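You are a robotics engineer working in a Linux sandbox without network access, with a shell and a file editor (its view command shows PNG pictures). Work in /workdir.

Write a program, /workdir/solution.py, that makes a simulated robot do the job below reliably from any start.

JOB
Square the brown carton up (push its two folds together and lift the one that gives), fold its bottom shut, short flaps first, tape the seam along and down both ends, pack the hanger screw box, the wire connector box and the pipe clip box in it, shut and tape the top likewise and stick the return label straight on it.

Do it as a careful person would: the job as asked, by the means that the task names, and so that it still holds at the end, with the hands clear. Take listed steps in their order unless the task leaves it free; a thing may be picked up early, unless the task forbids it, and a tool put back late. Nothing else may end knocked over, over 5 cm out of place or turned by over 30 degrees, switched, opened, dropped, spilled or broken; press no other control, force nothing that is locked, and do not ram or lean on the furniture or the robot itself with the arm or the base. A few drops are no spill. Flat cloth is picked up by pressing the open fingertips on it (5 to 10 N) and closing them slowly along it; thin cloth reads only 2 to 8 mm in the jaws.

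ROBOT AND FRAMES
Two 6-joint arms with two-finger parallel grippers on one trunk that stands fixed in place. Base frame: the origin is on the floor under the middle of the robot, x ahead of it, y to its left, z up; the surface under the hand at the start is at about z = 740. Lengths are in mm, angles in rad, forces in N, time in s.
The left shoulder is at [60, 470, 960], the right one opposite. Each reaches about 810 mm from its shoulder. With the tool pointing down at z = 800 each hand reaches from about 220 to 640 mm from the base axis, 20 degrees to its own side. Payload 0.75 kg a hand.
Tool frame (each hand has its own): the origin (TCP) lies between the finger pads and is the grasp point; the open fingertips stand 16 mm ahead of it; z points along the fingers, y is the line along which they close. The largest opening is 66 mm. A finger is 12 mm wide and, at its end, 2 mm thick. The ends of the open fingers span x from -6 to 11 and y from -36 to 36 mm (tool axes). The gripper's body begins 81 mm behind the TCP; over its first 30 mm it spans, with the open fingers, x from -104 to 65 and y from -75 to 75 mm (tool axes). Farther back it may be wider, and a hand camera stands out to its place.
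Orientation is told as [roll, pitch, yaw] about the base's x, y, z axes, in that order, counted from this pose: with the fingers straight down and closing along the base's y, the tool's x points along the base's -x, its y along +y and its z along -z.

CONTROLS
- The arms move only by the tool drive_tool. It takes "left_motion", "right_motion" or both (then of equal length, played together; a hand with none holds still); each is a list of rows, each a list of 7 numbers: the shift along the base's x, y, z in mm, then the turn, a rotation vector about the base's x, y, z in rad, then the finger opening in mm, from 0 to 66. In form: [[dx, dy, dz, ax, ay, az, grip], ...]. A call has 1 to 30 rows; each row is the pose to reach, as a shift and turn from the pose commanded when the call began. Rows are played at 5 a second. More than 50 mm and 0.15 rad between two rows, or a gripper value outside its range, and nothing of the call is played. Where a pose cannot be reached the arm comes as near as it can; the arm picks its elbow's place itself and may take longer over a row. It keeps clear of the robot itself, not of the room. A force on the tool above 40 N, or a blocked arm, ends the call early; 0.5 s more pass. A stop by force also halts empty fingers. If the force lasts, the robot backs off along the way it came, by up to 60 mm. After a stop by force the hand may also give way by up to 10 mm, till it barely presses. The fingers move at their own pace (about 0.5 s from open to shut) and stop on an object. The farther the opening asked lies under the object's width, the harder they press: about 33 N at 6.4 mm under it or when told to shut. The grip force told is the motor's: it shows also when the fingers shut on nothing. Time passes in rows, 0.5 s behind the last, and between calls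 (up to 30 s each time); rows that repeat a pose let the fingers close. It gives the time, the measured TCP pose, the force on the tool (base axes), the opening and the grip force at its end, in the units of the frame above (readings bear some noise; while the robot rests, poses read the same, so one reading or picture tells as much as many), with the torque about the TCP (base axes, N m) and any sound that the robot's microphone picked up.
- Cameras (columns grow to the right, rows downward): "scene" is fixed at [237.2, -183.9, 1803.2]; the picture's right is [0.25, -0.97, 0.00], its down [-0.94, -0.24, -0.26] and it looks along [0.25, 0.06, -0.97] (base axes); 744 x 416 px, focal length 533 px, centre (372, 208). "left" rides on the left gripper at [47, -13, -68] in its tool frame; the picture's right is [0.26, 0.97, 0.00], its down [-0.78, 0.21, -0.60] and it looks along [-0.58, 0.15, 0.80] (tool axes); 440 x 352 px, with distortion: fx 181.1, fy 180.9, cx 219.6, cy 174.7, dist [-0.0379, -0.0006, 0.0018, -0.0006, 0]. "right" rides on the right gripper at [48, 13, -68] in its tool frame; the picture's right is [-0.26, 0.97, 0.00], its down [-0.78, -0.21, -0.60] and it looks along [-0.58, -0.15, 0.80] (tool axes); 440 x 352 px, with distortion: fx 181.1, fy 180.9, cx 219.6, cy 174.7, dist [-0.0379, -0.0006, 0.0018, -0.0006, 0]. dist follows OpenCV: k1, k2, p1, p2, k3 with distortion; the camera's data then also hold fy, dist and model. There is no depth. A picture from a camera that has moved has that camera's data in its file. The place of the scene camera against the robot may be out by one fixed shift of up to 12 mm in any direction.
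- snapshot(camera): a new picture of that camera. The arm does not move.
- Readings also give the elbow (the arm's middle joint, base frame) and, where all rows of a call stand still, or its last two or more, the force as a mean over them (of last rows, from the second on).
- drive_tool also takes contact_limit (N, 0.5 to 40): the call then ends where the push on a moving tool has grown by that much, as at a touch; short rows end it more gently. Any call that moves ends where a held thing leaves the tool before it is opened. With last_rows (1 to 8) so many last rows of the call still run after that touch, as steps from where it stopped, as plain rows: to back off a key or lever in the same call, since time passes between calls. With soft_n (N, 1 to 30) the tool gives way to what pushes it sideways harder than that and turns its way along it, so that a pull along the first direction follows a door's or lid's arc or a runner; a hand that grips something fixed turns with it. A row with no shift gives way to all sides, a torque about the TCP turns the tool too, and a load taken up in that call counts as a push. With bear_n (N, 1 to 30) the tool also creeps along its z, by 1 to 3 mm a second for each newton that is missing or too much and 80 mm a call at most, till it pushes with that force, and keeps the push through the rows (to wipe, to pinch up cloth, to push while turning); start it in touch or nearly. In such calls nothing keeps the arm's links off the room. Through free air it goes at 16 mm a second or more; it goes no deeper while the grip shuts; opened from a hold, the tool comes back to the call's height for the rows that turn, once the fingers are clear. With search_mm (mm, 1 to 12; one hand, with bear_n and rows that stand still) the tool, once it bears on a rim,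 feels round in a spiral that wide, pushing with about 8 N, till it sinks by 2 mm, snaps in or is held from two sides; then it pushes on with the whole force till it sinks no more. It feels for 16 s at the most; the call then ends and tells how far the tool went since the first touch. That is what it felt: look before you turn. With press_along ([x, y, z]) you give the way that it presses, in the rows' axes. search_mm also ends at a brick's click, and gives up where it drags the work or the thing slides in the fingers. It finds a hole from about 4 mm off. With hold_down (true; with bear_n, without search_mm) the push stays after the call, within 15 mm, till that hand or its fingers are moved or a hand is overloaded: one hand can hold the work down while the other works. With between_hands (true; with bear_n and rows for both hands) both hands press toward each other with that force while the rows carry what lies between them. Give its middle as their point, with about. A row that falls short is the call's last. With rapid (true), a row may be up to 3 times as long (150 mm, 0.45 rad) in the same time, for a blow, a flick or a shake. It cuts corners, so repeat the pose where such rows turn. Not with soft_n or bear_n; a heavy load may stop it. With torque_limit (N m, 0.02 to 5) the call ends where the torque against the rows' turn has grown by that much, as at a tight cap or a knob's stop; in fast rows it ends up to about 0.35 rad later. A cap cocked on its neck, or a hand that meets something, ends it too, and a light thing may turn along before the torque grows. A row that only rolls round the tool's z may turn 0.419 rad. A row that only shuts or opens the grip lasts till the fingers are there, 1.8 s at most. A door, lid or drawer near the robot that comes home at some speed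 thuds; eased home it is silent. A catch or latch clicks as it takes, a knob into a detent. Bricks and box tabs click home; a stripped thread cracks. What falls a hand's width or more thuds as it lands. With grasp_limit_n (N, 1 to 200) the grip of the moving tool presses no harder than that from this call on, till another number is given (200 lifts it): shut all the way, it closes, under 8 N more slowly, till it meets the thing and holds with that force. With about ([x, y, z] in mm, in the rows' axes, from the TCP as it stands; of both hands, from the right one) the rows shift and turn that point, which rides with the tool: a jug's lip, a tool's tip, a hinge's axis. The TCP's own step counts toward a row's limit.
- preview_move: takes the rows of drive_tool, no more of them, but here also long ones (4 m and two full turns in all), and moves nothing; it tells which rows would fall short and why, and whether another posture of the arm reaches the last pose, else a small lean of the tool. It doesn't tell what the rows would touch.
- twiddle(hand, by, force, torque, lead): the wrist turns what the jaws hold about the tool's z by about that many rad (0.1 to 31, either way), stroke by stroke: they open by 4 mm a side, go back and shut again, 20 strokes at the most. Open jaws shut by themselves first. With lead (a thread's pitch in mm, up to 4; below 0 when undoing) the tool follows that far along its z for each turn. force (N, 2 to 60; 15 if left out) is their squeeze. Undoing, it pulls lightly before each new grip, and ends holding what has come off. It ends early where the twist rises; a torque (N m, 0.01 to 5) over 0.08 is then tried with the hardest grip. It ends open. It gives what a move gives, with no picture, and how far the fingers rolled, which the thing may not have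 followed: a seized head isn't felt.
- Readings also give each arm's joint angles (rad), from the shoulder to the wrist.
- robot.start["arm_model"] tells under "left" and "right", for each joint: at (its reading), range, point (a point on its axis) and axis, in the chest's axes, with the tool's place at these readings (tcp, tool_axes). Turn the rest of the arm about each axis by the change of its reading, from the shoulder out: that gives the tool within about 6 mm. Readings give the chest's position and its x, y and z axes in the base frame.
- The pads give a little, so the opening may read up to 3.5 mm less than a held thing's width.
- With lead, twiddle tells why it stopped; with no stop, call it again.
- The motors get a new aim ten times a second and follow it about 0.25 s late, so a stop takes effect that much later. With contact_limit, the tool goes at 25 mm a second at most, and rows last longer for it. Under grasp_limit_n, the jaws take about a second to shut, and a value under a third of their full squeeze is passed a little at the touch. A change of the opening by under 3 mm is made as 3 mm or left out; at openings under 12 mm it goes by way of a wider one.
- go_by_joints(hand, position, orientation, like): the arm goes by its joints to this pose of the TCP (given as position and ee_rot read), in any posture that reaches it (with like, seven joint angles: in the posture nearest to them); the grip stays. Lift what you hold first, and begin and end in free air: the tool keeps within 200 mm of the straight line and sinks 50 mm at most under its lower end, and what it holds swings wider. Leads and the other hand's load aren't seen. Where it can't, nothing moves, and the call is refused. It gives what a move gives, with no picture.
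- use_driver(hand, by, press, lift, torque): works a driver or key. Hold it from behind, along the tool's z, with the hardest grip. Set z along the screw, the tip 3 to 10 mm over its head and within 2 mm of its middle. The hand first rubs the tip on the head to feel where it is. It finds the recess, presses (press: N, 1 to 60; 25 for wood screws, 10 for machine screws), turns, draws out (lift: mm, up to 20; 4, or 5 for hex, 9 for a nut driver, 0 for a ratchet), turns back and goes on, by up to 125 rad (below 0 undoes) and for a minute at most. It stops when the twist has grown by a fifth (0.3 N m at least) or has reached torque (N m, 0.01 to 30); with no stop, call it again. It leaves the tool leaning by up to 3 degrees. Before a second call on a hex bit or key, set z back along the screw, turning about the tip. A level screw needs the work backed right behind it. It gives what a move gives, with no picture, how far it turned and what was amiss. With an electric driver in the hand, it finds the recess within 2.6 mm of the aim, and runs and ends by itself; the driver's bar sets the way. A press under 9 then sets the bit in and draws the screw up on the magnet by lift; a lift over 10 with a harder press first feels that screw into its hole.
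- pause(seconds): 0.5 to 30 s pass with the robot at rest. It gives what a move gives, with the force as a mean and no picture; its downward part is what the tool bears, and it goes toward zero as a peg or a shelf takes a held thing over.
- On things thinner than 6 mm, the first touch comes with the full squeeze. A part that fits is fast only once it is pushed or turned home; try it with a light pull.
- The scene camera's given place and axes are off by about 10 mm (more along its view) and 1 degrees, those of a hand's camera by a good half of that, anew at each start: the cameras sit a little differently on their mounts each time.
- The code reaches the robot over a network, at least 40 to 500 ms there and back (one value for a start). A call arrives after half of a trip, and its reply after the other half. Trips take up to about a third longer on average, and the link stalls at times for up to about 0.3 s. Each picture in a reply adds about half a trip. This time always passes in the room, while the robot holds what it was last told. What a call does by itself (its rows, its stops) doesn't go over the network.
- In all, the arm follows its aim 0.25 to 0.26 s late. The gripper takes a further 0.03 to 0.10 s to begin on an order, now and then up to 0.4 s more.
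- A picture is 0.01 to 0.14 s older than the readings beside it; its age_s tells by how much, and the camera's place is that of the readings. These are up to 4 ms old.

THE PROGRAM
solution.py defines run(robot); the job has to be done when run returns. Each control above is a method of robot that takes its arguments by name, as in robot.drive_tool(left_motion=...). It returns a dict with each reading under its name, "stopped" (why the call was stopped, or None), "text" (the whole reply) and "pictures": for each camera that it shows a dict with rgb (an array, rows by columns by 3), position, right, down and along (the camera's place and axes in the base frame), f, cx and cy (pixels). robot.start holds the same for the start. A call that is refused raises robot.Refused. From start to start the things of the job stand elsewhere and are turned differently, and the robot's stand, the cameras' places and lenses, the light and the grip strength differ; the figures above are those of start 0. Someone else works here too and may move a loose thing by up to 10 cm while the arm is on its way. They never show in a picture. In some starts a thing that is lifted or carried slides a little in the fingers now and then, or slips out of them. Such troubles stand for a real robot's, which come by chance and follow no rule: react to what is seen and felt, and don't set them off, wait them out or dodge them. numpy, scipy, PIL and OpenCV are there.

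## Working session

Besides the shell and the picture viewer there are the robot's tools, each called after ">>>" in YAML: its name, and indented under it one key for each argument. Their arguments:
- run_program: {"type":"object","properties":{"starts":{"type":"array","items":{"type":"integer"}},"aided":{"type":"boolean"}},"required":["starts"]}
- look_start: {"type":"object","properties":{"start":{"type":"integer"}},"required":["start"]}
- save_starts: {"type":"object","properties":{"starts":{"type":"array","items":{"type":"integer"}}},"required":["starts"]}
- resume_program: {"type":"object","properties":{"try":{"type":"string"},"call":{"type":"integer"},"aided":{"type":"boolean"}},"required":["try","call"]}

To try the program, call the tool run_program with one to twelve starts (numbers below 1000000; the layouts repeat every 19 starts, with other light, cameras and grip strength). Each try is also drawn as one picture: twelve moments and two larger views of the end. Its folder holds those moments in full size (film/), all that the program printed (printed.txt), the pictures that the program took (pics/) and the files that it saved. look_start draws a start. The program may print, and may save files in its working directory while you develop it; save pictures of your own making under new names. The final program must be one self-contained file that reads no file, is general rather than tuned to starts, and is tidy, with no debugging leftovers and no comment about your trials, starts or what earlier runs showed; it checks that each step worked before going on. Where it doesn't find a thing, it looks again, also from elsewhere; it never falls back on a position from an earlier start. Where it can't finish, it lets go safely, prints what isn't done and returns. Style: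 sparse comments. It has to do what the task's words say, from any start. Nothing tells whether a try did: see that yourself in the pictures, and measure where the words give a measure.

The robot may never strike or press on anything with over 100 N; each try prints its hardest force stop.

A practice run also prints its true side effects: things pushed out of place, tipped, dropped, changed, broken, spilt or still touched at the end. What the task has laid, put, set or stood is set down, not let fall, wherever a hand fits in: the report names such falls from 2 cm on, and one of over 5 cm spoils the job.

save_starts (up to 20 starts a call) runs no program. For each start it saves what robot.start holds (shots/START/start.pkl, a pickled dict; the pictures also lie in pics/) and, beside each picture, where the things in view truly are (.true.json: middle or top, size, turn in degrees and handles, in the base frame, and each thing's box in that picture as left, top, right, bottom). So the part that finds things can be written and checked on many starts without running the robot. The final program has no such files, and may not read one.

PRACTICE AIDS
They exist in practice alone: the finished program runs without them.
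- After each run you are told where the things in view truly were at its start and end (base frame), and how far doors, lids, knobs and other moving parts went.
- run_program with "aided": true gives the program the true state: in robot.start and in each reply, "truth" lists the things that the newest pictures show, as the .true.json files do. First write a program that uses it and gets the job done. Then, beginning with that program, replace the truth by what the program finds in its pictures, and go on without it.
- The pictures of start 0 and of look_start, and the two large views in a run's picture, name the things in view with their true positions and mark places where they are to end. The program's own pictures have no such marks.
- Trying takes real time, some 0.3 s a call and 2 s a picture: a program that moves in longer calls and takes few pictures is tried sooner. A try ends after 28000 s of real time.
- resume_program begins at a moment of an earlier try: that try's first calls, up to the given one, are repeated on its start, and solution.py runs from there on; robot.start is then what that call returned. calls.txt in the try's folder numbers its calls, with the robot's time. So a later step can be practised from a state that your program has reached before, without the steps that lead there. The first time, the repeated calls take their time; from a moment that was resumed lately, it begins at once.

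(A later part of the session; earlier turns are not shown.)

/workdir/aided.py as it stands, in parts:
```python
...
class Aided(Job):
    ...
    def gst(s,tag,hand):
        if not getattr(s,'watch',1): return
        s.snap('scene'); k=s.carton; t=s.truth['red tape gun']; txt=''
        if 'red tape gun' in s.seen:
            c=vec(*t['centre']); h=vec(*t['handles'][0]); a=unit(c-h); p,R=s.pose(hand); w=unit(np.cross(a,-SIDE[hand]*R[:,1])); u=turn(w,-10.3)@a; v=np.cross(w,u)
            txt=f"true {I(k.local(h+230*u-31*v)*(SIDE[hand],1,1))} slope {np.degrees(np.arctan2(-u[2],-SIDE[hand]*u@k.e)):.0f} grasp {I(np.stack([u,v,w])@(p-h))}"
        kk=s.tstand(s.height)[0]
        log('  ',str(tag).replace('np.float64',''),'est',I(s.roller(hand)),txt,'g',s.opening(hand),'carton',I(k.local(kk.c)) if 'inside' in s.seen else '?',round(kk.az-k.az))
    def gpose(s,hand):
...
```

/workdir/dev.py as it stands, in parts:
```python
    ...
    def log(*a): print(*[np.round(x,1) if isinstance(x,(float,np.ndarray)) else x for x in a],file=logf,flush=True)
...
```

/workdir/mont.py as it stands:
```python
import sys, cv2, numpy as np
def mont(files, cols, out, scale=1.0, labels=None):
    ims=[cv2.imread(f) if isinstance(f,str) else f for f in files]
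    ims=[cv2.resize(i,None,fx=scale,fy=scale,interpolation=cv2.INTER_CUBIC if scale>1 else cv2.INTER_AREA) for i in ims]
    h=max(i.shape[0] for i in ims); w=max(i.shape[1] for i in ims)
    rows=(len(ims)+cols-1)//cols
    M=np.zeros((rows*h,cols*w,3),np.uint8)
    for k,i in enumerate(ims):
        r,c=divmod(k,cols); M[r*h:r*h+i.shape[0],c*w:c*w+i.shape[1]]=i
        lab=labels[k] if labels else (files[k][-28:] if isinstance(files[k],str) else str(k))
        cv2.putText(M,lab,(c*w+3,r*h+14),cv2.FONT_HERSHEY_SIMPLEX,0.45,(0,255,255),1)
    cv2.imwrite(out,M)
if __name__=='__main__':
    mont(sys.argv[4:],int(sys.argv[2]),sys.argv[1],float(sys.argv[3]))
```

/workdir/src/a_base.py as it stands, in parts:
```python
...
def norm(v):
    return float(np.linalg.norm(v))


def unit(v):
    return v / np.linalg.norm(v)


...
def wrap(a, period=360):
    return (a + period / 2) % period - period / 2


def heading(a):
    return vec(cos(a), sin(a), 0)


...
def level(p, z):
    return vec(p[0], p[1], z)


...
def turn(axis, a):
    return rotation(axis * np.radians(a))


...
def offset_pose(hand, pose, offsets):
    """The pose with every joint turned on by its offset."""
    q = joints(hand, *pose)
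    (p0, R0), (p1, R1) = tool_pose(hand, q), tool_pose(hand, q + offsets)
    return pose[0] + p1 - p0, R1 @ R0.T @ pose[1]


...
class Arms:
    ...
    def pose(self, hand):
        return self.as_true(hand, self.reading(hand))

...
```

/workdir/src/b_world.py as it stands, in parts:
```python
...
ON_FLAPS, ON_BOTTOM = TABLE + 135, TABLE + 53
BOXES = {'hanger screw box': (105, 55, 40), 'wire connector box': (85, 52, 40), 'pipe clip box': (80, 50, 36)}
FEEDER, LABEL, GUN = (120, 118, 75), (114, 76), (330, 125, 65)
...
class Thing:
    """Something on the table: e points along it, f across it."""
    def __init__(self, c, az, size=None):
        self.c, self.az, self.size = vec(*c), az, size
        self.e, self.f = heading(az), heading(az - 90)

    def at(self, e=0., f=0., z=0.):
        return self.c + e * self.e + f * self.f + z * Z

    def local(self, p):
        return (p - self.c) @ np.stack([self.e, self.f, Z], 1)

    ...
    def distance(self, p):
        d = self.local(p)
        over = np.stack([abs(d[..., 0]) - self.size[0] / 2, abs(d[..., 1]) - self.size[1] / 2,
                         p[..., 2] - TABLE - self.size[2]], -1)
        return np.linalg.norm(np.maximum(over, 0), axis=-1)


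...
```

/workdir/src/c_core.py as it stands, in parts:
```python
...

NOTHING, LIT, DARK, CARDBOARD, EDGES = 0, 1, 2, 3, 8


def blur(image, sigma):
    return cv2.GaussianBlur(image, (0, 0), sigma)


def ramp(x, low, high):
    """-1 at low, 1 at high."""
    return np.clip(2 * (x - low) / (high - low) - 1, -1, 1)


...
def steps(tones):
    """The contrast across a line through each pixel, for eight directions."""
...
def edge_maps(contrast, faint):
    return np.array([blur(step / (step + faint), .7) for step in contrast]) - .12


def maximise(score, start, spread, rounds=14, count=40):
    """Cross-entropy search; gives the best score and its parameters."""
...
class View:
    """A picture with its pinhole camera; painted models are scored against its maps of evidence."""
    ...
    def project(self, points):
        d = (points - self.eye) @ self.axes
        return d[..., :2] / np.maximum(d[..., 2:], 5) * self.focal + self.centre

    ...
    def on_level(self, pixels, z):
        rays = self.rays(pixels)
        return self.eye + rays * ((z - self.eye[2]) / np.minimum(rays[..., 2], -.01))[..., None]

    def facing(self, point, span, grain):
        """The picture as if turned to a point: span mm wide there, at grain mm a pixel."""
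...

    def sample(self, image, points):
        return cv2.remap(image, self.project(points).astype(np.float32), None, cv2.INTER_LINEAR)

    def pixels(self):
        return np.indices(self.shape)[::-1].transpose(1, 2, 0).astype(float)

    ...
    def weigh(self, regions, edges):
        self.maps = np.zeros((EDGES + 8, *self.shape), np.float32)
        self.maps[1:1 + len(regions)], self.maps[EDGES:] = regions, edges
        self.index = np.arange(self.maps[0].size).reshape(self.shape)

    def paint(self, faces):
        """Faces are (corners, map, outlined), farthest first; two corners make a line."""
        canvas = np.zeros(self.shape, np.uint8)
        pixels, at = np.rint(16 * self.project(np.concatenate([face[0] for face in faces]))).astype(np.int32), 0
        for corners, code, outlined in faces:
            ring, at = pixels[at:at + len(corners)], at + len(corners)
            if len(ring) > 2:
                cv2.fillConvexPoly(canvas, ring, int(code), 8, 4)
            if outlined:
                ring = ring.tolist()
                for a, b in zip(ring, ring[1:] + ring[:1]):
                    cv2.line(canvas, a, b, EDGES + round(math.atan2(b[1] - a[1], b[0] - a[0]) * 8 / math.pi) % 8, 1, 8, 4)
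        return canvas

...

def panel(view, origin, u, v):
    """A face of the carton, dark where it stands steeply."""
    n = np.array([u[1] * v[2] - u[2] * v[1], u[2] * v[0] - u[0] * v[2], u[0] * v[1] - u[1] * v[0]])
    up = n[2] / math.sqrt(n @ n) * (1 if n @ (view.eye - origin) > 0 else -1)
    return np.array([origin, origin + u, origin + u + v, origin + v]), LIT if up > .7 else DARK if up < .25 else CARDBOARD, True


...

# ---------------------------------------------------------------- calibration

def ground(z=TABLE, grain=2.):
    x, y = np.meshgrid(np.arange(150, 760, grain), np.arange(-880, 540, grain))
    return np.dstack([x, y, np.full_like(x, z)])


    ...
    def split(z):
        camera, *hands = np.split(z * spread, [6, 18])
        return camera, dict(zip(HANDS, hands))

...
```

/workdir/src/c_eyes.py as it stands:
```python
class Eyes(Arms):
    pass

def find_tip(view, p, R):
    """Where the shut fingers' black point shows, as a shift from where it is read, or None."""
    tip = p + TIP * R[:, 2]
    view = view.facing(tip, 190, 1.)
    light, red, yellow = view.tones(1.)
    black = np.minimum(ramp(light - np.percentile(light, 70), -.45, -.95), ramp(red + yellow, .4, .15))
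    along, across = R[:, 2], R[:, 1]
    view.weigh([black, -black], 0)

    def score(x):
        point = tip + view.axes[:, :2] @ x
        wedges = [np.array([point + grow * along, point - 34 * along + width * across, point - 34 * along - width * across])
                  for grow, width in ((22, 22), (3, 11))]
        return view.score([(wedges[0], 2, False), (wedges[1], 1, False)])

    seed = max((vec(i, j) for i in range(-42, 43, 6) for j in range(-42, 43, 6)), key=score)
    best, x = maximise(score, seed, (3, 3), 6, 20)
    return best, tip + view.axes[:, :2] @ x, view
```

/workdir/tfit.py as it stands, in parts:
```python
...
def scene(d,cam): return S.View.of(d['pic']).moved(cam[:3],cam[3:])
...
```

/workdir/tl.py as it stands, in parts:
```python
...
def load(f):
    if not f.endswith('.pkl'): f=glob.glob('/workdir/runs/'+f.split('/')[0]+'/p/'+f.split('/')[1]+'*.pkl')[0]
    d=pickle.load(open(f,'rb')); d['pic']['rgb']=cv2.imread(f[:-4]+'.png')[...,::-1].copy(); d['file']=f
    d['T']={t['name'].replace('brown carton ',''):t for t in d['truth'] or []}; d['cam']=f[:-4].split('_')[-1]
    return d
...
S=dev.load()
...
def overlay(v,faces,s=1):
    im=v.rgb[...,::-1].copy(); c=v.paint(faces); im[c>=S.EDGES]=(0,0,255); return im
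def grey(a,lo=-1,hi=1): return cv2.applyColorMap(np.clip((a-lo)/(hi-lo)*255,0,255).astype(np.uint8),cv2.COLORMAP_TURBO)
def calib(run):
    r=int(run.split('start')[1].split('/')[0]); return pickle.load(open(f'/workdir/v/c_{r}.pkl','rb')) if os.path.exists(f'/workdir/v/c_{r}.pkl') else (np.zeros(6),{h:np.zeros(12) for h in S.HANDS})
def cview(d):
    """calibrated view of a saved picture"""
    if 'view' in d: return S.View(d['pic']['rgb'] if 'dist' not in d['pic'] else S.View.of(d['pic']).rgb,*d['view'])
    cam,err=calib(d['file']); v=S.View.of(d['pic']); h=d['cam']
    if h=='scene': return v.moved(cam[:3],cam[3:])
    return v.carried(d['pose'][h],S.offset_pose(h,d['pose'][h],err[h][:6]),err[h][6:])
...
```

View /workdir/v/a.png

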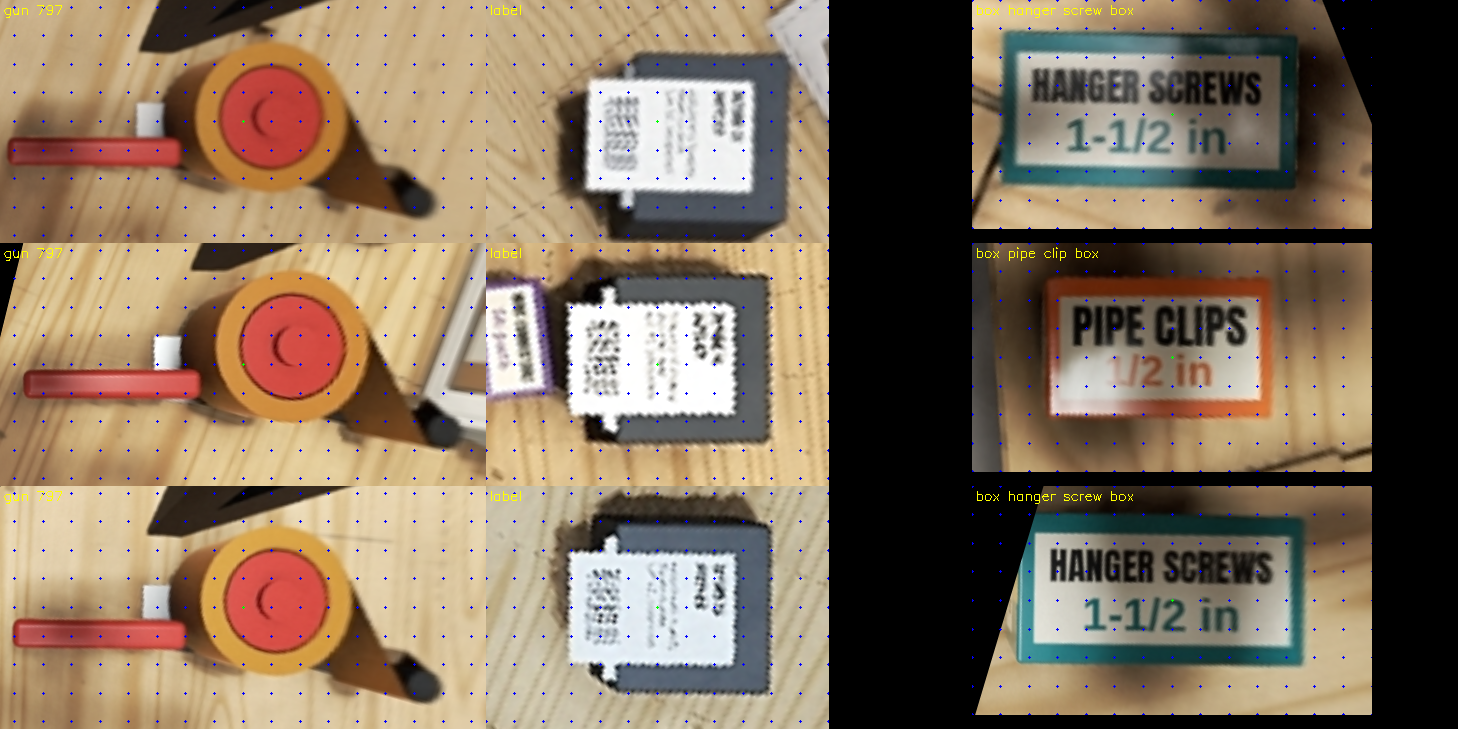

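```bash
cd /workdir && cp -r src src_bak_0700 && python3 - <<'E'
s=open('src/c_core.py').read()
s=s.replace("""NOTHING, LIT, DARK, CARDBOARD, EDGES = 0, 1, 2, 3, 8
""","""NOTHING, LIT, DARK, CARDBOARD, EDGES = 0, 1, 2, 3, 8
WHITE, GREY, TEAL, PURPLE, ORANGE, RED, AMBER = range(1, 8)
TINTS = dict(zip(BOXES, (TEAL, PURPLE, ORANGE)))
""")
s=s.replace("""    def sample(self, image, points):""","""    def sees(self, point, margin=10):
        pixel = self.project(point)
        return (point - self.eye) @ self.axes[:, 2] > 30 and np.all((pixel > margin) & (pixel < vec(*self.shape[::-1]) - margin))

    def sample(self, image, points):""")
s=s.replace("""            if len(ring) > 2:
                cv2.fillConvexPoly""","""            if len(ring) > 4:
                ring = cv2.convexHull(ring)[:, 0]
            if len(ring) > 2:
                cv2.fillConvexPoly""")
s=s.replace('''"""Faces are (corners, map, outlined), farthest first; two corners make a line."""''','''"""Faces are (corners, map, outlined), farthest first; two corners make a line, many a convex body."""''')
s=s.replace("""

def panel(view""","""
    def share(self, faces):
        \"\"\"The mean evidence over the painted pixels.\"\"\"
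        return self.score(faces) / max(np.count_nonzero(self.paint(faces)), 50)


def panel(view""")
s=s.replace("""# ---------------------------------------------------------------- calibration
""","""def paint_view(view):
    \"\"\"Evidence for the paints of the small things; glare and the grey robot say nothing against a colour.\"\"\"
    tones = view.tones()
    light, red, yellow = tones
    light, neutral = light - np.percentile(light, 85), ramp(abs(red) + abs(yellow), .28, .12)
    tints = [ramp(-red, -.02, .16), ramp(-yellow, -.04, .16), np.minimum(ramp(red, .18, .45), ramp(yellow, .1, .3)),
             np.minimum(ramp(red, .25, .5), ramp(yellow, .4, .2)), np.minimum(ramp(yellow, .4, .65), ramp(red, .1, .3))]
    shades = [np.maximum(np.minimum(neutral, ramp(light, -.5, -.15)), -.3), np.minimum(neutral, ramp(light, -.25, -.55))]
    view.weigh(shades + [tint * (1 - neutral) / 2 * (light > -2.1) for tint in tints], 4 * edge_maps(steps(tones), .08))
    return view


def oblong(k, e0, e1, half, *heights):
    return np.array([(e, f, z) for z in heights for e, f in ((e0, -half), (e1, -half), (e1, half), (e0, half))]) @ k.axes + k.c


def box_faces(name, floor, x, y, az):
    (length, width, height), k = BOXES[name], Thing((x, y, floor), az)
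    return [(oblong(k, -length / 2, length / 2, width / 2, height), TINTS[name], True),
            (oblong(k, 6 - length / 2, length / 2 - 6, width / 2 - 6, height), WHITE, True)]


def label_faces(k):
    return [(oblong(k, -LABEL[0] / 2, LABEL[0] / 2, LABEL[1] / 2, 0), WHITE, True)]


def feeder_faces(x, y, az):
    k = Thing((x, y, TABLE + FEEDER[2]), az)
    return [(oblong(k, -30, 82, FEEDER[1] / 2, 0, -FEEDER[2]), GREY, False)] + label_faces(k)


def drum(along, across, radius, *sides):
    return np.array([(along + radius * cos(a), across + radius * sin(a), side) for side in sides for a in range(0, 360, 24)])


# The gun's frame lies in the middle of its handle: along it, toward the roll's side, along the roll's axle.
HANDLE = np.array(list(itertools.product((-62, 62), (-11, 11), (-15, 15))), float)
ROLL, HUB, ROLLER = drum(123, 23, 53, -25, 25), drum(123, 23, 37, 0), drum(230, -31, 13, -28, 28)
ROLLER_AT = vec(230, -31, 0)


def gun_faces(view, origin, axes):
    eye = (view.eye - origin) @ axes
    roll = [(ROLL, AMBER, True)] + [(HUB + 26 * np.sign(eye[2]) * Z, RED, True)] * int(abs(eye[2]) > 40)
    parts = sorted([[(HANDLE, RED, True)], roll, [(ROLLER, GREY, False)]], key=lambda part: -norm(part[0][0].mean(0) - eye))
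    return [(origin + corners @ axes.T, code, outlined) for part in parts for corners, code, outlined in part]


def lying_gun(x, y, az):
    return vec(x, y, TABLE + 29), turn(Z, az)


# ---------------------------------------------------------------- calibration
""")
s+='''

def blobs(view, code, z, size, fits, most=6):
    """Places on a level where a paint gathers."""
    points = ground(z, 4.)
    amount, places = blur(view.sample(np.maximum(view.maps[code], 0), points), size / 12) * fits(points), []
    while len(places) < most and amount.max() > .08:
        places.append(points.reshape(-1, 3)[amount.argmax()])
        amount *= np.linalg.norm(points - places[-1], axis=2) > size
    return places


def search(views, faces, seeds):
    """The place and turn (x, y, az) at which a model best fits the views, with its mean evidence in the best of them."""
    def score(x):
        return sum(view.score(faces(view, *x)) for view in views)

    if not seeds:
        return -1, None
    x = max((maximise(score, seed, (9, 9, 9), 8, 24) for seed in sorted(seeds, key=score)[-3:]), key=lambda fit: fit[0])[1]
    x = maximise(score, x, (2, 2, 2), 6, 20)[1]
    return max(view.share(faces(view, *x)) for view in views), x


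def find_box(views, name, fits, floor=TABLE):
    top = floor + BOXES[name][2]
    places = [p for view in views for code in (WHITE, TINTS[name]) for p in blobs(view, code, top, 50, fits, 4)]
    share, x = search(views, lambda view, *x: box_faces(name, floor, *x), [(*p[:2], az) for p in places for az in range(0, 180, 20)])
    return Thing((x[0], x[1], floor), x[2], BOXES[name]) if share > .25 else None, share


def find_label(views, fits):
    places = [p for view in views for p in blobs(view, WHITE, TABLE + FEEDER[2], 70, fits)]
    share, x = search(views, lambda view, *x: feeder_faces(*x), [(*p[:2], az) for p in places for az in range(-90, 91, 15)])
    return Thing((x[0], x[1], TABLE + FEEDER[2]), x[2]) if share > .25 else None, share


def find_gun(views):
    hubs = [p for view in views for p in blobs(view, RED, TABLE + 55, 60, lambda p: p[..., 1] < -250, 3)]
    share, x = search(views, lambda view, *x: gun_faces(view, *lying_gun(*x)),
                      [(*(p - turn(Z, az) @ vec(123, 23, 0))[:2], az) for p in hubs for az in range(-70, 71, 10)])
    return Thing(Thing((x[0], x[1], TABLE), x[2]).at(93, -17), x[2], GUN) if share > .25 else None, share


def find_edges(scene):
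    """The table's near edge (x) and left edge (y)."""
    points, (light, red, yellow) = ground(), scene.tones(1.)
    wood = scene.sample(np.float32((red + yellow > .16) & (light > np.percentile(light, 85) - .6)), points)
    x, y = points[0, :, 0], points[:, 0, 1]
    edge = x[np.argmax(wood[(y > -150) & (y < 200)].mean(0) > .4)]
    bare = (wood[:, (x > edge + 15) & (x < edge + 280)].mean(1) < .35) & (y > 150)
    return edge, y[np.argmax(bare)] if bare.any() else y[-1]
'''
open('src/c_core.py','w').write(s)
s=open('src/b_world.py').read()
s=s.replace("""        self.e, self.f = heading(az), heading(az - 90)
""","""        c, s = math.cos(math.radians(az)), math.sin(math.radians(az))
        self.axes = np.array([[c, s, 0], [s, -c, 0], [0, 0, 1]])
        self.e, self.f = self.axes[:2]
""").replace("return (p - self.c) @ np.stack([self.e, self.f, Z], 1)","return (p - self.c) @ self.axes.T")
open('src/b_world.py','w').write(s)
open('src/c_eyes.py','w').write('class Eyes(Arms):\n    pass\n')
E
cat > tsmall.py <<'E'
from tl import *
import sys
def err(k,t,per=180,da=0): return 'none' if k is None else f"{(k.c[:2]-t['centre'][:2]).round()} {S.wrap(k.az-t['yaw']-da,per):.0f}"
def one(r):
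    out=[]
    fs=[load(f) for f in sorted(glob.glob(f'runs/102_start{r}/p/*.pkl'))]; T={}
    for d in fs[:5][::-1]: T.update(d['T'])
    t0=time.time(); v=S.paint_view(cview(fs[0])); E=S.find_edges(v)
    on=lambda p:(p[...,0]>E[0])&(p[...,0]<690)&(p[...,1]<E[1])&(p[...,1]>-420)
    l,sh=S.find_label([v],on); txt=f"{r} edges {E} label {err(l,T['return label'],360,90)} {sh:.2f}"
    taken=[S.Thing(S.level(l.at(14),740),l.az,(145,118,75))]
    for n in ('wire connector box','hanger screw box','pipe clip box'):
        b,sh=S.find_box([v],n,lambda p:on(p)&np.all([t.distance(p)>10 for t in taken],0)); txt+=f" | {n[:4]} {err(b,T[n])} {sh:.2f}"
        if b: taken.append(b)
    g,sh=S.find_gun([S.paint_view(cview(fs[3]))]); txt+=f" | gun {err(g,T['red tape gun'],360)} {sh:.2f} {time.time()-t0:.1f}s"; out.append(txt); txt='   '
    for d in fs:
        if d['step'].startswith('box '):
            n=d['step'][4:]; b,sh=S.find_box([S.paint_view(cview(d))],n,lambda p:np.linalg.norm(p[...,:2]-d['pose'][d['cam']][0][:2],axis=-1)<140); txt+=f" {n[0]}{d['cam'][0]}{err(b,d['T'][n])} {sh:.2f}"
        if d['step']=='gun':
            g,sh=S.find_gun([S.paint_view(cview(d))]); txt+=f" gun{err(g,d['T']['red tape gun'],360)} {sh:.2f}"
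    return '\n'.join(out+[txt]).replace('np.float64','').replace('. ',' ').replace('.]',']')
from multiprocessing import Pool
with Pool(2) as p: print('\n'.join(p.map(one,(0,2,5,8,13,16))))
E
export OMP_NUM_THREADS=1 OPENBLAS_NUM_THREADS=1; time python3 tsmall.py
```

```text
0 edges ((286.0), (350.0)) label [ 6 -1] -0 0.73 | wire [ 5 -2] -2 1.22 | hang [ 6 -3] 0 1.18 | pipe [ 4 -1] -1 0.90 | gun [10 -2] 1 0.77 1.0s
    hl[ 7 -3] -1 0.42 hl[  55 -181] 4 0.37 hr[ 5 -5] -2 0.33 hrnone 0.18 wl[ 6 -1] -1 0.52 wl[-98 -21] 8 0.26 wr[ 5 -3] -1 0.77 wr[ 12 -29] -1 0.33 pl[-108  -92] 65 0.58 pl[-81 -62] -34 0.59 pr[ 5 -3] -1 0.60 pr[104  23] -10 0.38 gun[ 7 -1] 1 0.76 gun[ 7 -1] 1 0.75
2 edges ((232.0), (444.0)) label [  0 -13] -1 0.70 | wire [  3 -12] -3 1.14 | hang [ 0 -7] 1 0.92 | pipe [-0 -8] 1 0.81 | gun [-5 -5] 1 0.74 1.0s
    hl[ 1 -9] -1 0.42 hl[-108  -80] -58 0.33 hr[ 1 -6] -1 0.63 hr[ 0 -6] -1 0.52 wl[  4 -10] -1 0.72 wl[  4 -10] -2 0.60 pl[-104  -80] -16 0.37 pl[  2 -10] -1 0.37 pr[-110  -70] -21 0.27 prnone -0.10 gun[-6 -6] 1 0.75 gun[-8 -7] 0 0.72
5 edges ((326.0), (448.0)) label [-5 -4] 0 0.75 | wire [-4 -5] -1 1.05 | hang [-5 -3] 0 0.97 | pipe [-4 -3] -3 0.78 | gun [-4 -1] 1 0.74 0.8s
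    hl[-3 -3] -1 0.61 hl[ -83 -150] 5 0.50 wl[-2 -4] -2 0.51 wlnone 0.24 pl[128 -16] 37 0.63 pl[163 -19] 37 0.78 gun[-3 -0] 1 0.73 gun[-4  1] 1 0.70
8 edges ((326.0), (354.0)) label [-6  5] -1 0.80 | wire [-5  4] 1 1.18 | hang [-5  4] 0 1.16 | pipe [-5  6] -7 0.92 | gun [5 7] 1 0.77 0.8s
    hl[-5  3] 1 0.76 hl[-5  3] 1 0.44 wl[-3  3] 1 0.77 wl[-4  4] 0 0.56 wr[ 91 -33] 84 0.62 wr[ 79 -27] 77 0.62 pr[-94 -34] -77 0.51 pr[-86 -40] -85 0.40 gun[3 8] 1 0.81 gun[3 8] 1 0.79
13 edges ((276.0), (400.0)) label [-4 -3] -2 0.47 | wire [-4 -1] -1 1.15 | hang [-3 -0] -2 1.12 | pipe [-5  1] -5 0.86 | gun [-2 -2] 1 0.78 0.8s
    hl[-3 -0] -0 0.77 hl[ -90 -106] -28 0.61 hr[-4 -1] -2 0.47 hr[-3 -2] -1 0.36 wl[-133    1] -19 0.47 wlnone 0.16 pl[-10 151] 68 0.35 pl[-10 154] 67 0.41 pr[ -91 -107] 80 0.27 pr[-5 -2] -0 0.31 gun[-3 -2] 1 0.71 gun[-6 -2] 1 0.70
16 edges ((234.0), (356.0)) label [2 6] 0 0.78 | wire [1 3] 1 1.15 | hang [3 2] 0 1.03 | pipe [3 3] 0 0.81 | gun [18  8] 2 0.74 1.0s
    hl[5 1] 1 0.53 hl[ -52 -194] -4 0.33 hr[  4 -13] -0 0.68 hr[  6 -30] -0 0.69 wl[2 4] 0 0.56 wl[ 107 -134] -86 0.62 wrnone 0.11 wrnone 0.01 pr[116  82] 43 0.75 prnone 0.09 gun[17  8] 2 0.75 gun[17  8] 2 0.69
real	0m12.476s
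user	0m22.574s
sys	0m0.306s
```

```bash
cd /workdir && cat > /tmp/m.py <<'E'
import sys; sys.path.insert(0,'/workdir')
from tl import *
ims=[];L=[]
for r,i in ((0,1),(0,8),(13,4),(13,8),(16,6),(8,4)):
    fs=[load(f) for f in sorted(glob.glob(f'runs/102_start{r}/p/*.pkl'))]
    d=[d for d in fs if d['step'].startswith('box ')][i]; n=d['step'][4:]; t=d['T'][n]; v=S.paint_view(cview(d))
    F=S.box_faces(n,740,*t['centre'][:2],t['yaw'])
    ims+=[overlay(v,F),grey(v.maps[S.TINTS[n]]),grey(v.maps[1])]; L+=[f'{r} {n} {v.score(F):.0f}','tint','white']
mont(ims,6,'v/a.png',.56,L)
E
python3 /tmp/m.py
```

```text
(no output)
```

View /workdir/v/a.png

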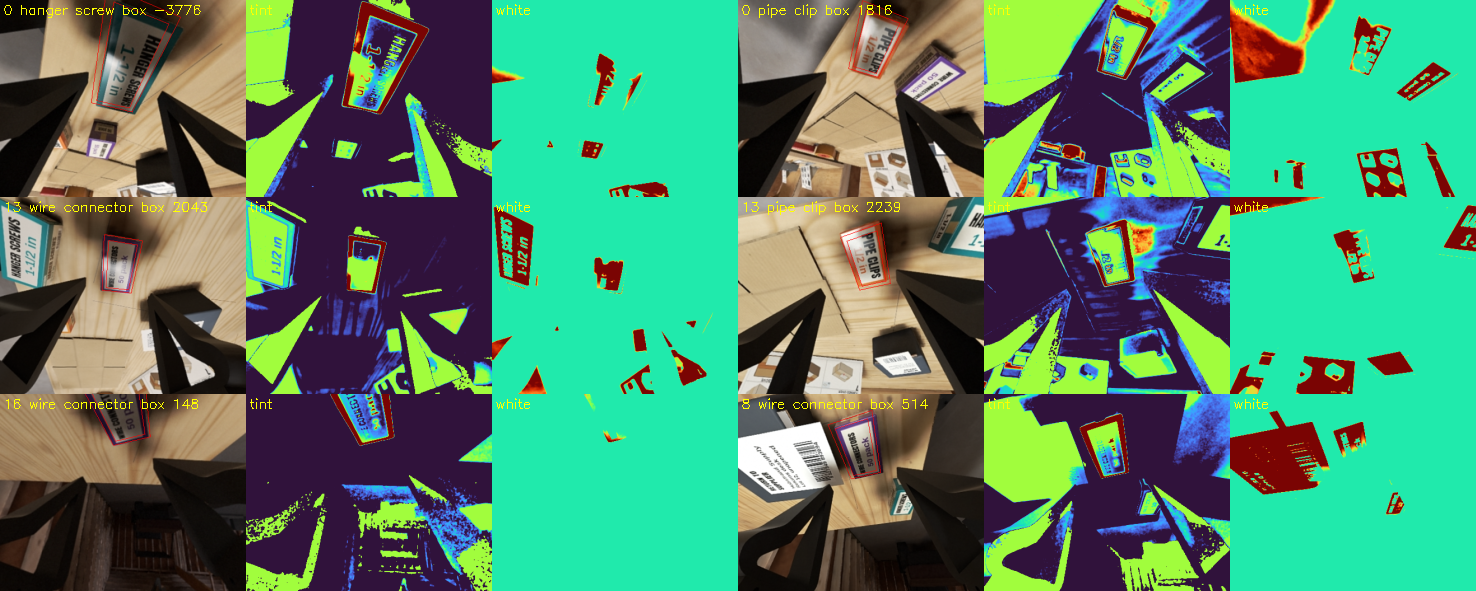

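```bash
cd /workdir && python3 - <<'E'
s=open('src/c_core.py').read()
s=s.replace("NOTHING, LIT, DARK, CARDBOARD, EDGES = 0, 1, 2, 3, 8","NOTHING, LIT, DARK, CARDBOARD, EDGES = 0, 1, 2, 3, 9")
s=s.replace("WHITE, GREY, TEAL, PURPLE, ORANGE, RED, AMBER = range(1, 8)","WHITE, PALE, GREY, TEAL, PURPLE, ORANGE, RED, AMBER = range(1, 9)")
s=s.replace("""    shades = [np.maximum(np.minimum(neutral, ramp(light, -.5, -.15)), -.3), np.minimum(neutral, ramp(light, -.25, -.55))]
""","""    white = np.minimum(neutral, ramp(light, -.5, -.15))
    shades = [np.maximum(white, -.3), .2 * np.maximum(white, 0), np.minimum(neutral, ramp(light, -.25, -.55))]
""")
s=s.replace("width / 2 - 6, height), WHITE, True)","width / 2 - 6, height), PALE, True)")
s=s.replace("""    def sees(self""","""    def from_above(self, point, span, grain):
        \"\"\"The level through a point as if seen from straight above.\"\"\"
        n = int(span / grain)
        view = View(np.zeros((n, n)), point + 1e5 * Z, np.diag([1., -1, -1]), vec(1, 1) * 1e5 / grain, vec(n, n) / 2)
        view.rgb = self.sample(self.rgb, view.on_level(view.pixels(), point[2]))
        return view

    def sees(self""")
a=s.index('def find_box'); b=s.index('def find_label')
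s=s[:a]+'''def find_box(view, name, centre, span, fits):
    floor, size = centre[2], BOXES[name]
    view = paint_view(view.from_above(centre + size[2] * Z, span, 1.5))
    places = [p for code in (WHITE, TINTS[name]) for p in blobs(view, code, floor + size[2], 50, fits, 4)]
    share, x = search([view], lambda view, *x: box_faces(name, floor, *x), [(*p[:2], az) for p in places for az in range(0, 180, 20)])
    return Thing((x[0], x[1], floor), x[2], size) if share > .2 and fits(level(x, floor)) else None, share


'''+s[b:]
open('src/c_core.py','w').write(s)
s=open('tsmall.py').read()
s=s.replace("S.find_box([v],n,","S.find_box(v,n,S.vec(450,50,740),760,").replace("S.find_box([S.paint_view(cview(d))],n,","S.find_box(cview(d),n,S.level(d['pose'][d['cam']][0],740),380,")
open('tsmall.py','w').write(s)
E
export OMP_NUM_THREADS=1 OPENBLAS_NUM_THREADS=1; time python3 tsmall.py
```

```text
0 edges ((286.0), (350.0)) label [ 6 -1] -0 0.73 | wire [ 5 -2] -1 0.65 | hang [ 5 -3] -0 0.65 | pipe [4 1] 0 0.40 | gun [10 -2] 1 0.77 1.9s
    hl[ 7 -2] -1 0.52 hl[ 7 -2] -1 0.52 hr[ 4 -5] -5 0.29 hr[ 5 -6] -0 0.40 wl[ 6 -2] -1 0.53 wl[ 6 -2] -2 0.60 wr[ 5 -3] -0 0.62 wr[  9 -20] -1 0.35 pl[103  24] -16 0.23 pl[-75 -62] -30 0.23 pr[ 4 -2] -1 0.57 pr[ 4 -3] -1 0.61 gun[ 7 -1] 1 0.76 gun[ 7 -1] 1 0.75
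2 edges ((232.0), (444.0)) label [  0 -13] -1 0.70 | wire [  2 -12] -2 0.60 | hang [-0 -6] 1 0.28 | pipe [-1 -6] -1 0.28 | gun [-5 -5] 1 0.74 1.9s
    hl[ 1 -8] -1 0.55 hlnone 0.18 hr[ 1 -7] -1 0.56 hr[  8 -30] -1 0.32 wl[  4 -10] -2 0.63 wl[  4 -11] -3 0.61 pl[-96 -78] -26 0.21 plnone 0.16 pr[ 2 -8] -2 0.59 pr[ 19 -34] -2 0.23 gun[-6 -6] 1 0.75 gun[-8 -7] 0 0.72
5 edges ((326.0), (448.0)) label [-5 -4] 0 0.75 | wire [-4 -4] 0 0.67 | hang [-5 -3] -1 0.70 | pipe [-5 -4] -0 0.57 | gun [-4 -1] 1 0.74 1.8s
    hl[-3 -3] -1 0.64 hl[-2 -3] -1 0.64 wl[-2 -4] -1 0.52 wl[-2 -4] -1 0.55 pl[115 -45] -49 0.24 plnone 0.15 gun[-3 -0] 1 0.73 gun[-4  1] 1 0.70
8 edges ((326.0), (354.0)) label [-6  5] -1 0.80 | wire [-4  5] 1 0.66 | hang [-5  3] 2 0.66 | pipe [-9  5] -1 0.28 | gun [5 7] 1 0.77 1.7s
    hl[-5  4] 1 0.60 hl[-5  4] 1 0.60 wl[-3  4] -0 0.67 wl[-3  4] -0 0.70 wr[ 77 -26] 85 0.28 wr[ 84 -24] 84 0.30 prnone 0.18 prnone 0.17 gun[3 8] 1 0.81 gun[3 8] 1 0.79
13 edges ((276.0), (400.0)) label [-4 -3] -2 0.47 | wire [-4 -2] -1 0.71 | hang [-3 -0] -1 0.55 | pipe [-3  0] -1 0.29 | gun [-2 -2] 1 0.78 1.8s
    hl[-3 -1] -1 0.58 hlnone 0.14 hr[-6 -4] -1 0.51 hr[-7 -6] 2 0.44 wl[-3 -1] -1 0.62 wl[-3 -2] -2 0.64 pl[-2  1] -2 0.62 plnone 0.28 pr[-5 -1] -1 0.55 pr[-6 -2] -1 0.55 gun[-3 -2] 1 0.71 gun[-6 -2] 1 0.70
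16 edges ((234.0), (356.0)) label [2 6] 0 0.78 | wire [1 4] 1 0.69 | hang [3 1] 1 0.69 | pipe [4 4] 1 0.56 | gun [18  8] 2 0.74 1.8s
    hl[5 1] 0 0.61 hl[5 0] 1 0.60 hr[2 1] 1 0.60 hr[2 1] 1 0.59 wl[2 4] 0 0.55 wl[3 4] 0 0.56 wr[1 2] -1 0.30 wr[1 1] 0 0.46 prnone 0.30 pr[2 4] 1 0.54 gun[17  8] 2 0.75 gun[17  8] 2 0.69
real	0m13.156s
user	0m24.701s
sys	0m0.396s
```

```bash
cd /workdir && python3 - <<'E'
s=open('src/c_core.py').read()
a=s.index('def blobs'); b=s.index('def find_edges')
s=s[:a]+'''def search(view, faces, centre, span, angles, fits, flat=False):
    """The place and turn (x, y, az) at which a model best fits, with its mean evidence; it is swept over a level first."""
    plan = paint_view(view.from_above(centre, span, 1.5 if flat else 3.))
    points, seeds = plan.on_level(plan.pixels(), centre[2]), []
    allowed, middle = fits(points), np.rint(plan.centre).astype(int)
    for az in angles:
        canvas = plan.paint(faces(plan, *centre[:2], az))
        x, y, w, h = cv2.boundingRect(canvas)
        fit = sum(cv2.filter2D(plan.maps[code], -1, np.float32(canvas[y:y + h, x:x + w] == code), anchor=tuple(middle - (x, y)),
                               borderType=cv2.BORDER_CONSTANT) for code in range(1, EDGES) if code in canvas)
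        seeds.append((*points.reshape(-1, 3)[np.where(allowed, fit, -1e6).argmax(), :2], az))
    view = plan if flat else paint_view(view)

    def score(x):
        return view.score(faces(view, *x))

    x = max((maximise(score, seed, (4, 4, 4), 8, 20) for seed in sorted(seeds, key=score)[-4:]), key=lambda fit: fit[0])[1]
    share = view.share(faces(view, *x))
    log('   share', round(share, 2))
    return x if share > (.22 if flat else .35) else None


def find_box(view, name, centre, span, fits):
    floor, size = centre[2], BOXES[name]
    x = search(view, lambda view, *x: box_faces(name, floor, *x), centre + size[2] * Z, span, range(0, 180, 6), fits, True)
    return None if x is None else Thing((x[0], x[1], floor), x[2], size)


def find_label(view, centre, span, fits):
    x = search(view, lambda view, *x: feeder_faces(*x), level(centre, TABLE + FEEDER[2]), span, range(-90, 91, 10), fits)
    return None if x is None else Thing((x[0], x[1], TABLE + FEEDER[2]), x[2])


def find_gun(view):
    x = search(view, lambda view, *x: gun_faces(view, *lying_gun(*x)), vec(420, -620, TABLE + 50), 900, range(-60, 61, 6),
               lambda p: p[..., 1] < -300)
    return None if x is None else Thing(Thing((x[0], x[1], TABLE), x[2]).at(93, -17), x[2], GUN)


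'''+s[b:]
open('src/c_core.py','w').write(s)
s=open('tsmall.py').read()
s=s.replace("def one(r):\n","SH=[0]\ndef lg(*a): SH[0]=a[1]\nS.log=lg\ndef one(r):\n")
for x in 'lbg': s=s.replace(f'{x},sh=',f'{x}=')
s=s.replace('{sh:','{SH[0]:').replace("v=S.paint_view(cview(fs[0]))","v=cview(fs[0])").replace("S.find_label([v],on)","S.find_label(v,S.vec(520,0,0),700,on)").replace("[S.paint_view(cview(fs[3]))]","cview(fs[3])").replace("[S.paint_view(cview(d))]","cview(d)")
open('tsmall.py','w').write(s)
E
export OMP_NUM_THREADS=1 OPENBLAS_NUM_THREADS=1; time python3 tsmall.py
```

```text
0 edges ((286.0), (350.0)) label [ 7 -3] 0 0.73 | wire [ 5 -2] -1 0.65 | hang [ 6 -3] -0 0.65 | pipe [4 1] -1 0.39 | gun [10 -1] 1 0.77 3.9s
    hl[ 7 -2] -0 0.52 hl[ 8 -3] -0 0.52 hr[ 5 -5] -1 0.31 hr[ 5 -6] -1 0.40 wl[ 6 -2] -1 0.54 wl[ 6 -1] -1 0.60 wr[ 4 -3] -1 0.63 wr[ 5 -3] -1 0.59 pl[ 6 -1] -1 0.52 pl[ 5 -0] -1 0.58 pr[ 4 -1] -1 0.57 pr[ 4 -3] -1 0.60 gun[ 9 -1] 1 0.77 gun[ 7 -1] 1 0.75
2 edges ((232.0), (444.0)) label [  1 -13] -1 0.70 | wire [  3 -11] -3 0.60 | hang [ 1 -7] -1 0.27 | pipe [-0 -6] -2 0.28 | gun [-4 -5] 1 0.75 3.8s
    hl[ 1 -8] -1 0.56 hl[ 1 -8] -1 0.52 hr[ 1 -6] -0 0.56 hr[ 0 -7] 0 0.54 wl[  4 -10] -2 0.63 wl[  4 -10] -2 0.60 pl[  2 -10] -1 0.46 pl[  3 -11] -0 0.52 pr[ 2 -9] -1 0.59 pr[ 2 -8] 0 0.57 gun[-6 -6] 1 0.76 gun[-7 -6] 0 0.72
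5 edges ((326.0), (448.0)) label [-5 -4] -0 0.74 | wire [-4 -4] -1 0.67 | hang [-4 -3] -1 0.70 | pipe [-5 -2] 0 0.57 | gun [-2  0] 1 0.74 3.9s
    hl[-2 -3] -0 0.64 hl[-2 -3] -1 0.64 wl[-2 -4] -1 0.53 wl[-2 -4] -2 0.55 pl[-2 -4] -0 0.51 pl[-3 -3] 1 0.53 gun[-3  1] 2 0.73 gun[-3  0] 1 0.71
8 edges ((326.0), (354.0)) label [-6  5] -1 0.79 | wire [-4  5] 1 0.66 | hang [-5  3] 0 0.66 | pipe [-9  5] -1 0.28 | gun [5 7] 1 0.77 3.9s
    hl[-5  4] 1 0.60 hl[-5  3] 1 0.60 wl[-4  4] -0 0.69 wl[-3  3] -0 0.70 wr[-5  3] 1 0.65 wr[-4  2] 0 0.64 pr[-4  4] 1 0.59 pr[-4  4] 0 0.59 gun[4 8] 1 0.82 gun[4 8] 1 0.79
13 edges ((276.0), (400.0)) label [-3 -1] -2 0.49 | wire [-3 -1] -1 0.71 | hang [-3  0] 2 0.57 | pipe [-3 -0] -2 0.29 | gun [-2 -2] 1 0.77 4.0s
    hl[-3 -0] -1 0.58 hl[-3  0] -2 0.58 hr[-5 -5] -1 0.50 hr[-7 -7] 2 0.44 wl[-3 -1] -1 0.62 wl[-3 -1] -2 0.64 pl[-2  1] -2 0.62 pl[-3  1] -2 0.62 pr[-5 -1] -1 0.55 pr[-6 -2] -2 0.55 gun[-4 -2] 0 0.70 gun[-5 -2] 0 0.70
16 edges ((234.0), (356.0)) label [2 5] 0 0.78 | wire [1 4] 0 0.69 | hang [3 2] 0 0.69 | pipe [3 4] 1 0.56 | gun [19  8] 2 0.74 4.1s
    hl[5 1] 0 0.61 hl[ 5 -0] 1 0.60 hr[2 2] 1 0.60 hr[2 1] 1 0.59 wl[3 5] 0 0.55 wl[3 4] 1 0.56 wr[1 2] -0 0.30 wr[1 2] 0 0.46 pr[3 4] 1 0.51 pr[2 4] 2 0.55 gun[17  8] 2 0.75 gun[17  8] 2 0.69
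real	0m26.172s
user	0m50.183s
sys	0m0.307s
```

```bash
cd /workdir && cat >> src/c_core.py <<'E'


def hanging_gun(hand, pose, lean, along, across, aside):
    """The gun's frame in a hand: it swings between the fingertips by lean, and its handle's middle lies off them."""
    p, R = pose
    u, v = sin(lean) * R[:, 0] + cos(lean) * R[:, 2], -SIDE[hand] * R[:, 1]
    axes = np.stack([u, v, np.cross(u, v)], 1)
    return p + TIP * R[:, 2] + axes @ vec(along, across, aside), axes


def fit_hanging(views, hand, pose, guess):
    middle = hanging_gun(hand, pose, *guess)
    views = [paint_view(view.facing(middle[0] + 100 * middle[1][:, 0], 480, 1.8)) for view in views]

    def score(x):
        frame = hanging_gun(hand, pose, *x)
        return sum(view.score(gun_faces(view, *frame)) for view in views) - 12 * np.sum(((x - guess) / (8, 5, 5, 4)) ** 2)

    x = max((maximise(score, guess + (d, 0, 0, 0), (5, 5, 5, 3), 10, 24) for d in (-14, 0, 14)), key=lambda fit: fit[0])[1]
    share = max(view.share(gun_faces(view, *hanging_gun(hand, pose, *x))) for view in views)
    log('   share', round(share, 2), x)
    return x if share > .25 else None
E
cat > tgun.py <<'E'
from tl import *
import sys
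SH=[0]
def lg(*a): SH[0]=a[1]
S.log=lg
def truegun(t,hand,R):
    c=S.vec(*t['centre']); h=S.vec(*t['handles'][0]); a=S.unit(c-h); w=S.unit(np.cross(a,-S.SIDE[hand]*R[:,1])); u=S.turn(w,-10.3)@a; v=np.cross(w,u); return h,np.stack([u,v,w],1)
ims=[];L=[]
for run in sys.argv[1:]:
    last=-9
    for f in sorted(glob.glob(f'runs/{run}/p/*.pkl')):
        d=pickle.load(open(f,'rb'))
        if not('hover' in d['who'] or 'pass_gun' in d['who']): continue
        d=load(f); n=int(f.split('/')[-1][:4])
        if n-last<6 and d['cam']=='scene': continue
        last=n
        if 'red tape gun' not in d['T']: continue
        t=d['T']['red tape gun']; cam,err=calib(f)
        hand=min(S.HANDS,key=lambda h:(d['jaws'][h]>0)*1000+S.norm(d['pose'][h][0]-t['handles'][0])); pose=S.offset_pose(hand,d['pose'][hand],err[hand][:6])
        dn=pose[1].T@-S.Z; guess=S.vec(np.degrees(np.arctan2(dn[0],dn[2])),S.LEVER[hand]-230,0,0); v=cview(d)
        x=S.fit_hanging([v],hand,pose,guess); o,A=truegun(t,hand,pose[1])
        if x is None: print(run,n,'none',SH[0]); x=guess
        o2,A2=S.hanging_gun(hand,pose,*x); o3,A3=S.hanging_gun(hand,pose,*guess)
        print(run[-9:],n,d['cam'],hand,SH[0],x-guess,'roller err',o2+A2@S.ROLLER_AT-o-A@S.ROLLER_AT,'guess',o3+A3@S.ROLLER_AT-o-A@S.ROLLER_AT,'handle',o2-o)
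        z=v.facing(o2+100*A2[:,0],420,1.7); ims.append(overlay(z,S.gun_faces(z,o2,A2))); L.append(f'{run[-7:]} {n}')
mont(ims[:18],6,'v/a.png',1,L)
E
python3 tgun.py 101_start0 101_start2 101_start13 101_start1 100_start10
```

```text
01_start0 246 scene right 0.59 [-2.3 11.7  1.6 -9. ] roller err [ 9.2  6.8 -0.2] guess [10.4 -4.8  2.7] handle [ 4.2  5.2 -1.5]
101_start0 268 none 0.21
01_start0 268 left right 0.21 [0. 0. 0. 0.] roller err [ 1.  -6.8  1.7] guess [ 1.  -6.8  1.7] handle [4.2 7.8 2.7]
01_start0 283 scene left 0.26 [ 0.1  8.5 -5.1  5.4] roller err [ 8.1 -4.7 -8.1] guess [12.9  2.5 -0.5] handle [ 6.4 -5.1 -8. ]
01_start0 306 right left 0.45 [2.7 3.6 3.6 3.4] roller err [  2.4 -25.2   8. ] guess [  6.7 -38.2  11.1] handle [ 2.3 -4.8 10. ]
101_start13 273 none 0.17
1_start13 273 scene right 0.17 [0. 0. 0. 0.] roller err [16.7 -2.   1.2] guess [16.7 -2.   1.2] handle [ 3.5 -2.4 -0.2]
1_start13 297 left right 0.3 [-15.3   8.4  -2.1   2. ] roller err [-23.5  57.9  -5.2] guess [-27.9  -9.9  -6.2] handle [-5.9 17.  -9.5]
101_start1 215 none 0.18
01_start1 215 scene right 0.18 [0. 0. 0. 0.] roller err [27.5  1.8 -3.8] guess [27.5  1.8 -3.8] handle [ 5.8  0.5 -0.1]
101_start1 240 none 0.23
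01_start1 240 left right 0.23 [0. 0. 0. 0.] roller err [-14.7  13.6  -0.7] guess [-14.7  13.6  -0.7] handle [-0.2  4.   1.9]
01_start1 256 scene left 0.53 [14.7 15.8  4.2  3.4] roller err [ -2.2 -16.4  -0.8] guess [55.6 -8.7 -2. ] handle [ -5.5 -15.2  -1. ]
01_start1 281 right left 0.3 [12.2  6.6 -2.4 -8.4] roller err [ -1.3 -23.7   1.4] guess [ -3.3 -58.9   5.1] handle [  2.9 -10.6   5.2]
101_start1 484 none 0.17
01_start1 484 scene right 0.17 [0. 0. 0. 0.] roller err [ 12.7 -14.3   4.5] guess [ 12.7 -14.3   4.5] handle [  5.8 -14.    5.5]
101_start1 510 none 0.19
01_start1 510 left right 0.19 [0. 0. 0. 0.] roller err [-15.4  11.   14.4] guess [-15.4  11.   14.4] handle [-0.7  6.  17. ]
01_start1 526 scene left 0.48 [ 4.3 26.2 10.7  9.2] roller err [ -5.5 -13.7   4.7] guess [22.8 11.   2.9] handle [ -6.1 -13.4   4.3]
101_start1 550 none 0.25
01_start1 550 right left 0.25 [0. 0. 0. 0.] roller err [ -1.9 -55.1  18. ] guess [ -1.9 -55.1  18. ] handle [ 1.2 -3.3 24.4]
0_start10 241 scene right 0.43 [ -1.3   5.   -1.7 -14.7] roller err [-3.  10.8 30.7] guess [ 6.5  7.4 34.1] handle [ 0.8 -1.2 10.3]
100_start10 270 none 0.25
0_start10 270 left right 0.25 [0. 0. 0. 0.] roller err [-26.1 -10.5  10.2] guess [-26.1 -10.5  10.2] handle [-2.9 -3.4 14.8]
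0_start10 285 scene left 0.43 [-10.   35.8  10.1   7.3] roller err [  6.1 -20.3  -5.9] guess [-29.9  12.   -4.4] handle [  6.4 -22.6  -1.2]
0_start10 306 right left 0.47 [17.2 -4.4  7.  -3.8] roller err [-3.6 29.1 33.5] guess [  2.7 -24.8  21.5] handle [ -8.6 -29.3  23. ]
```

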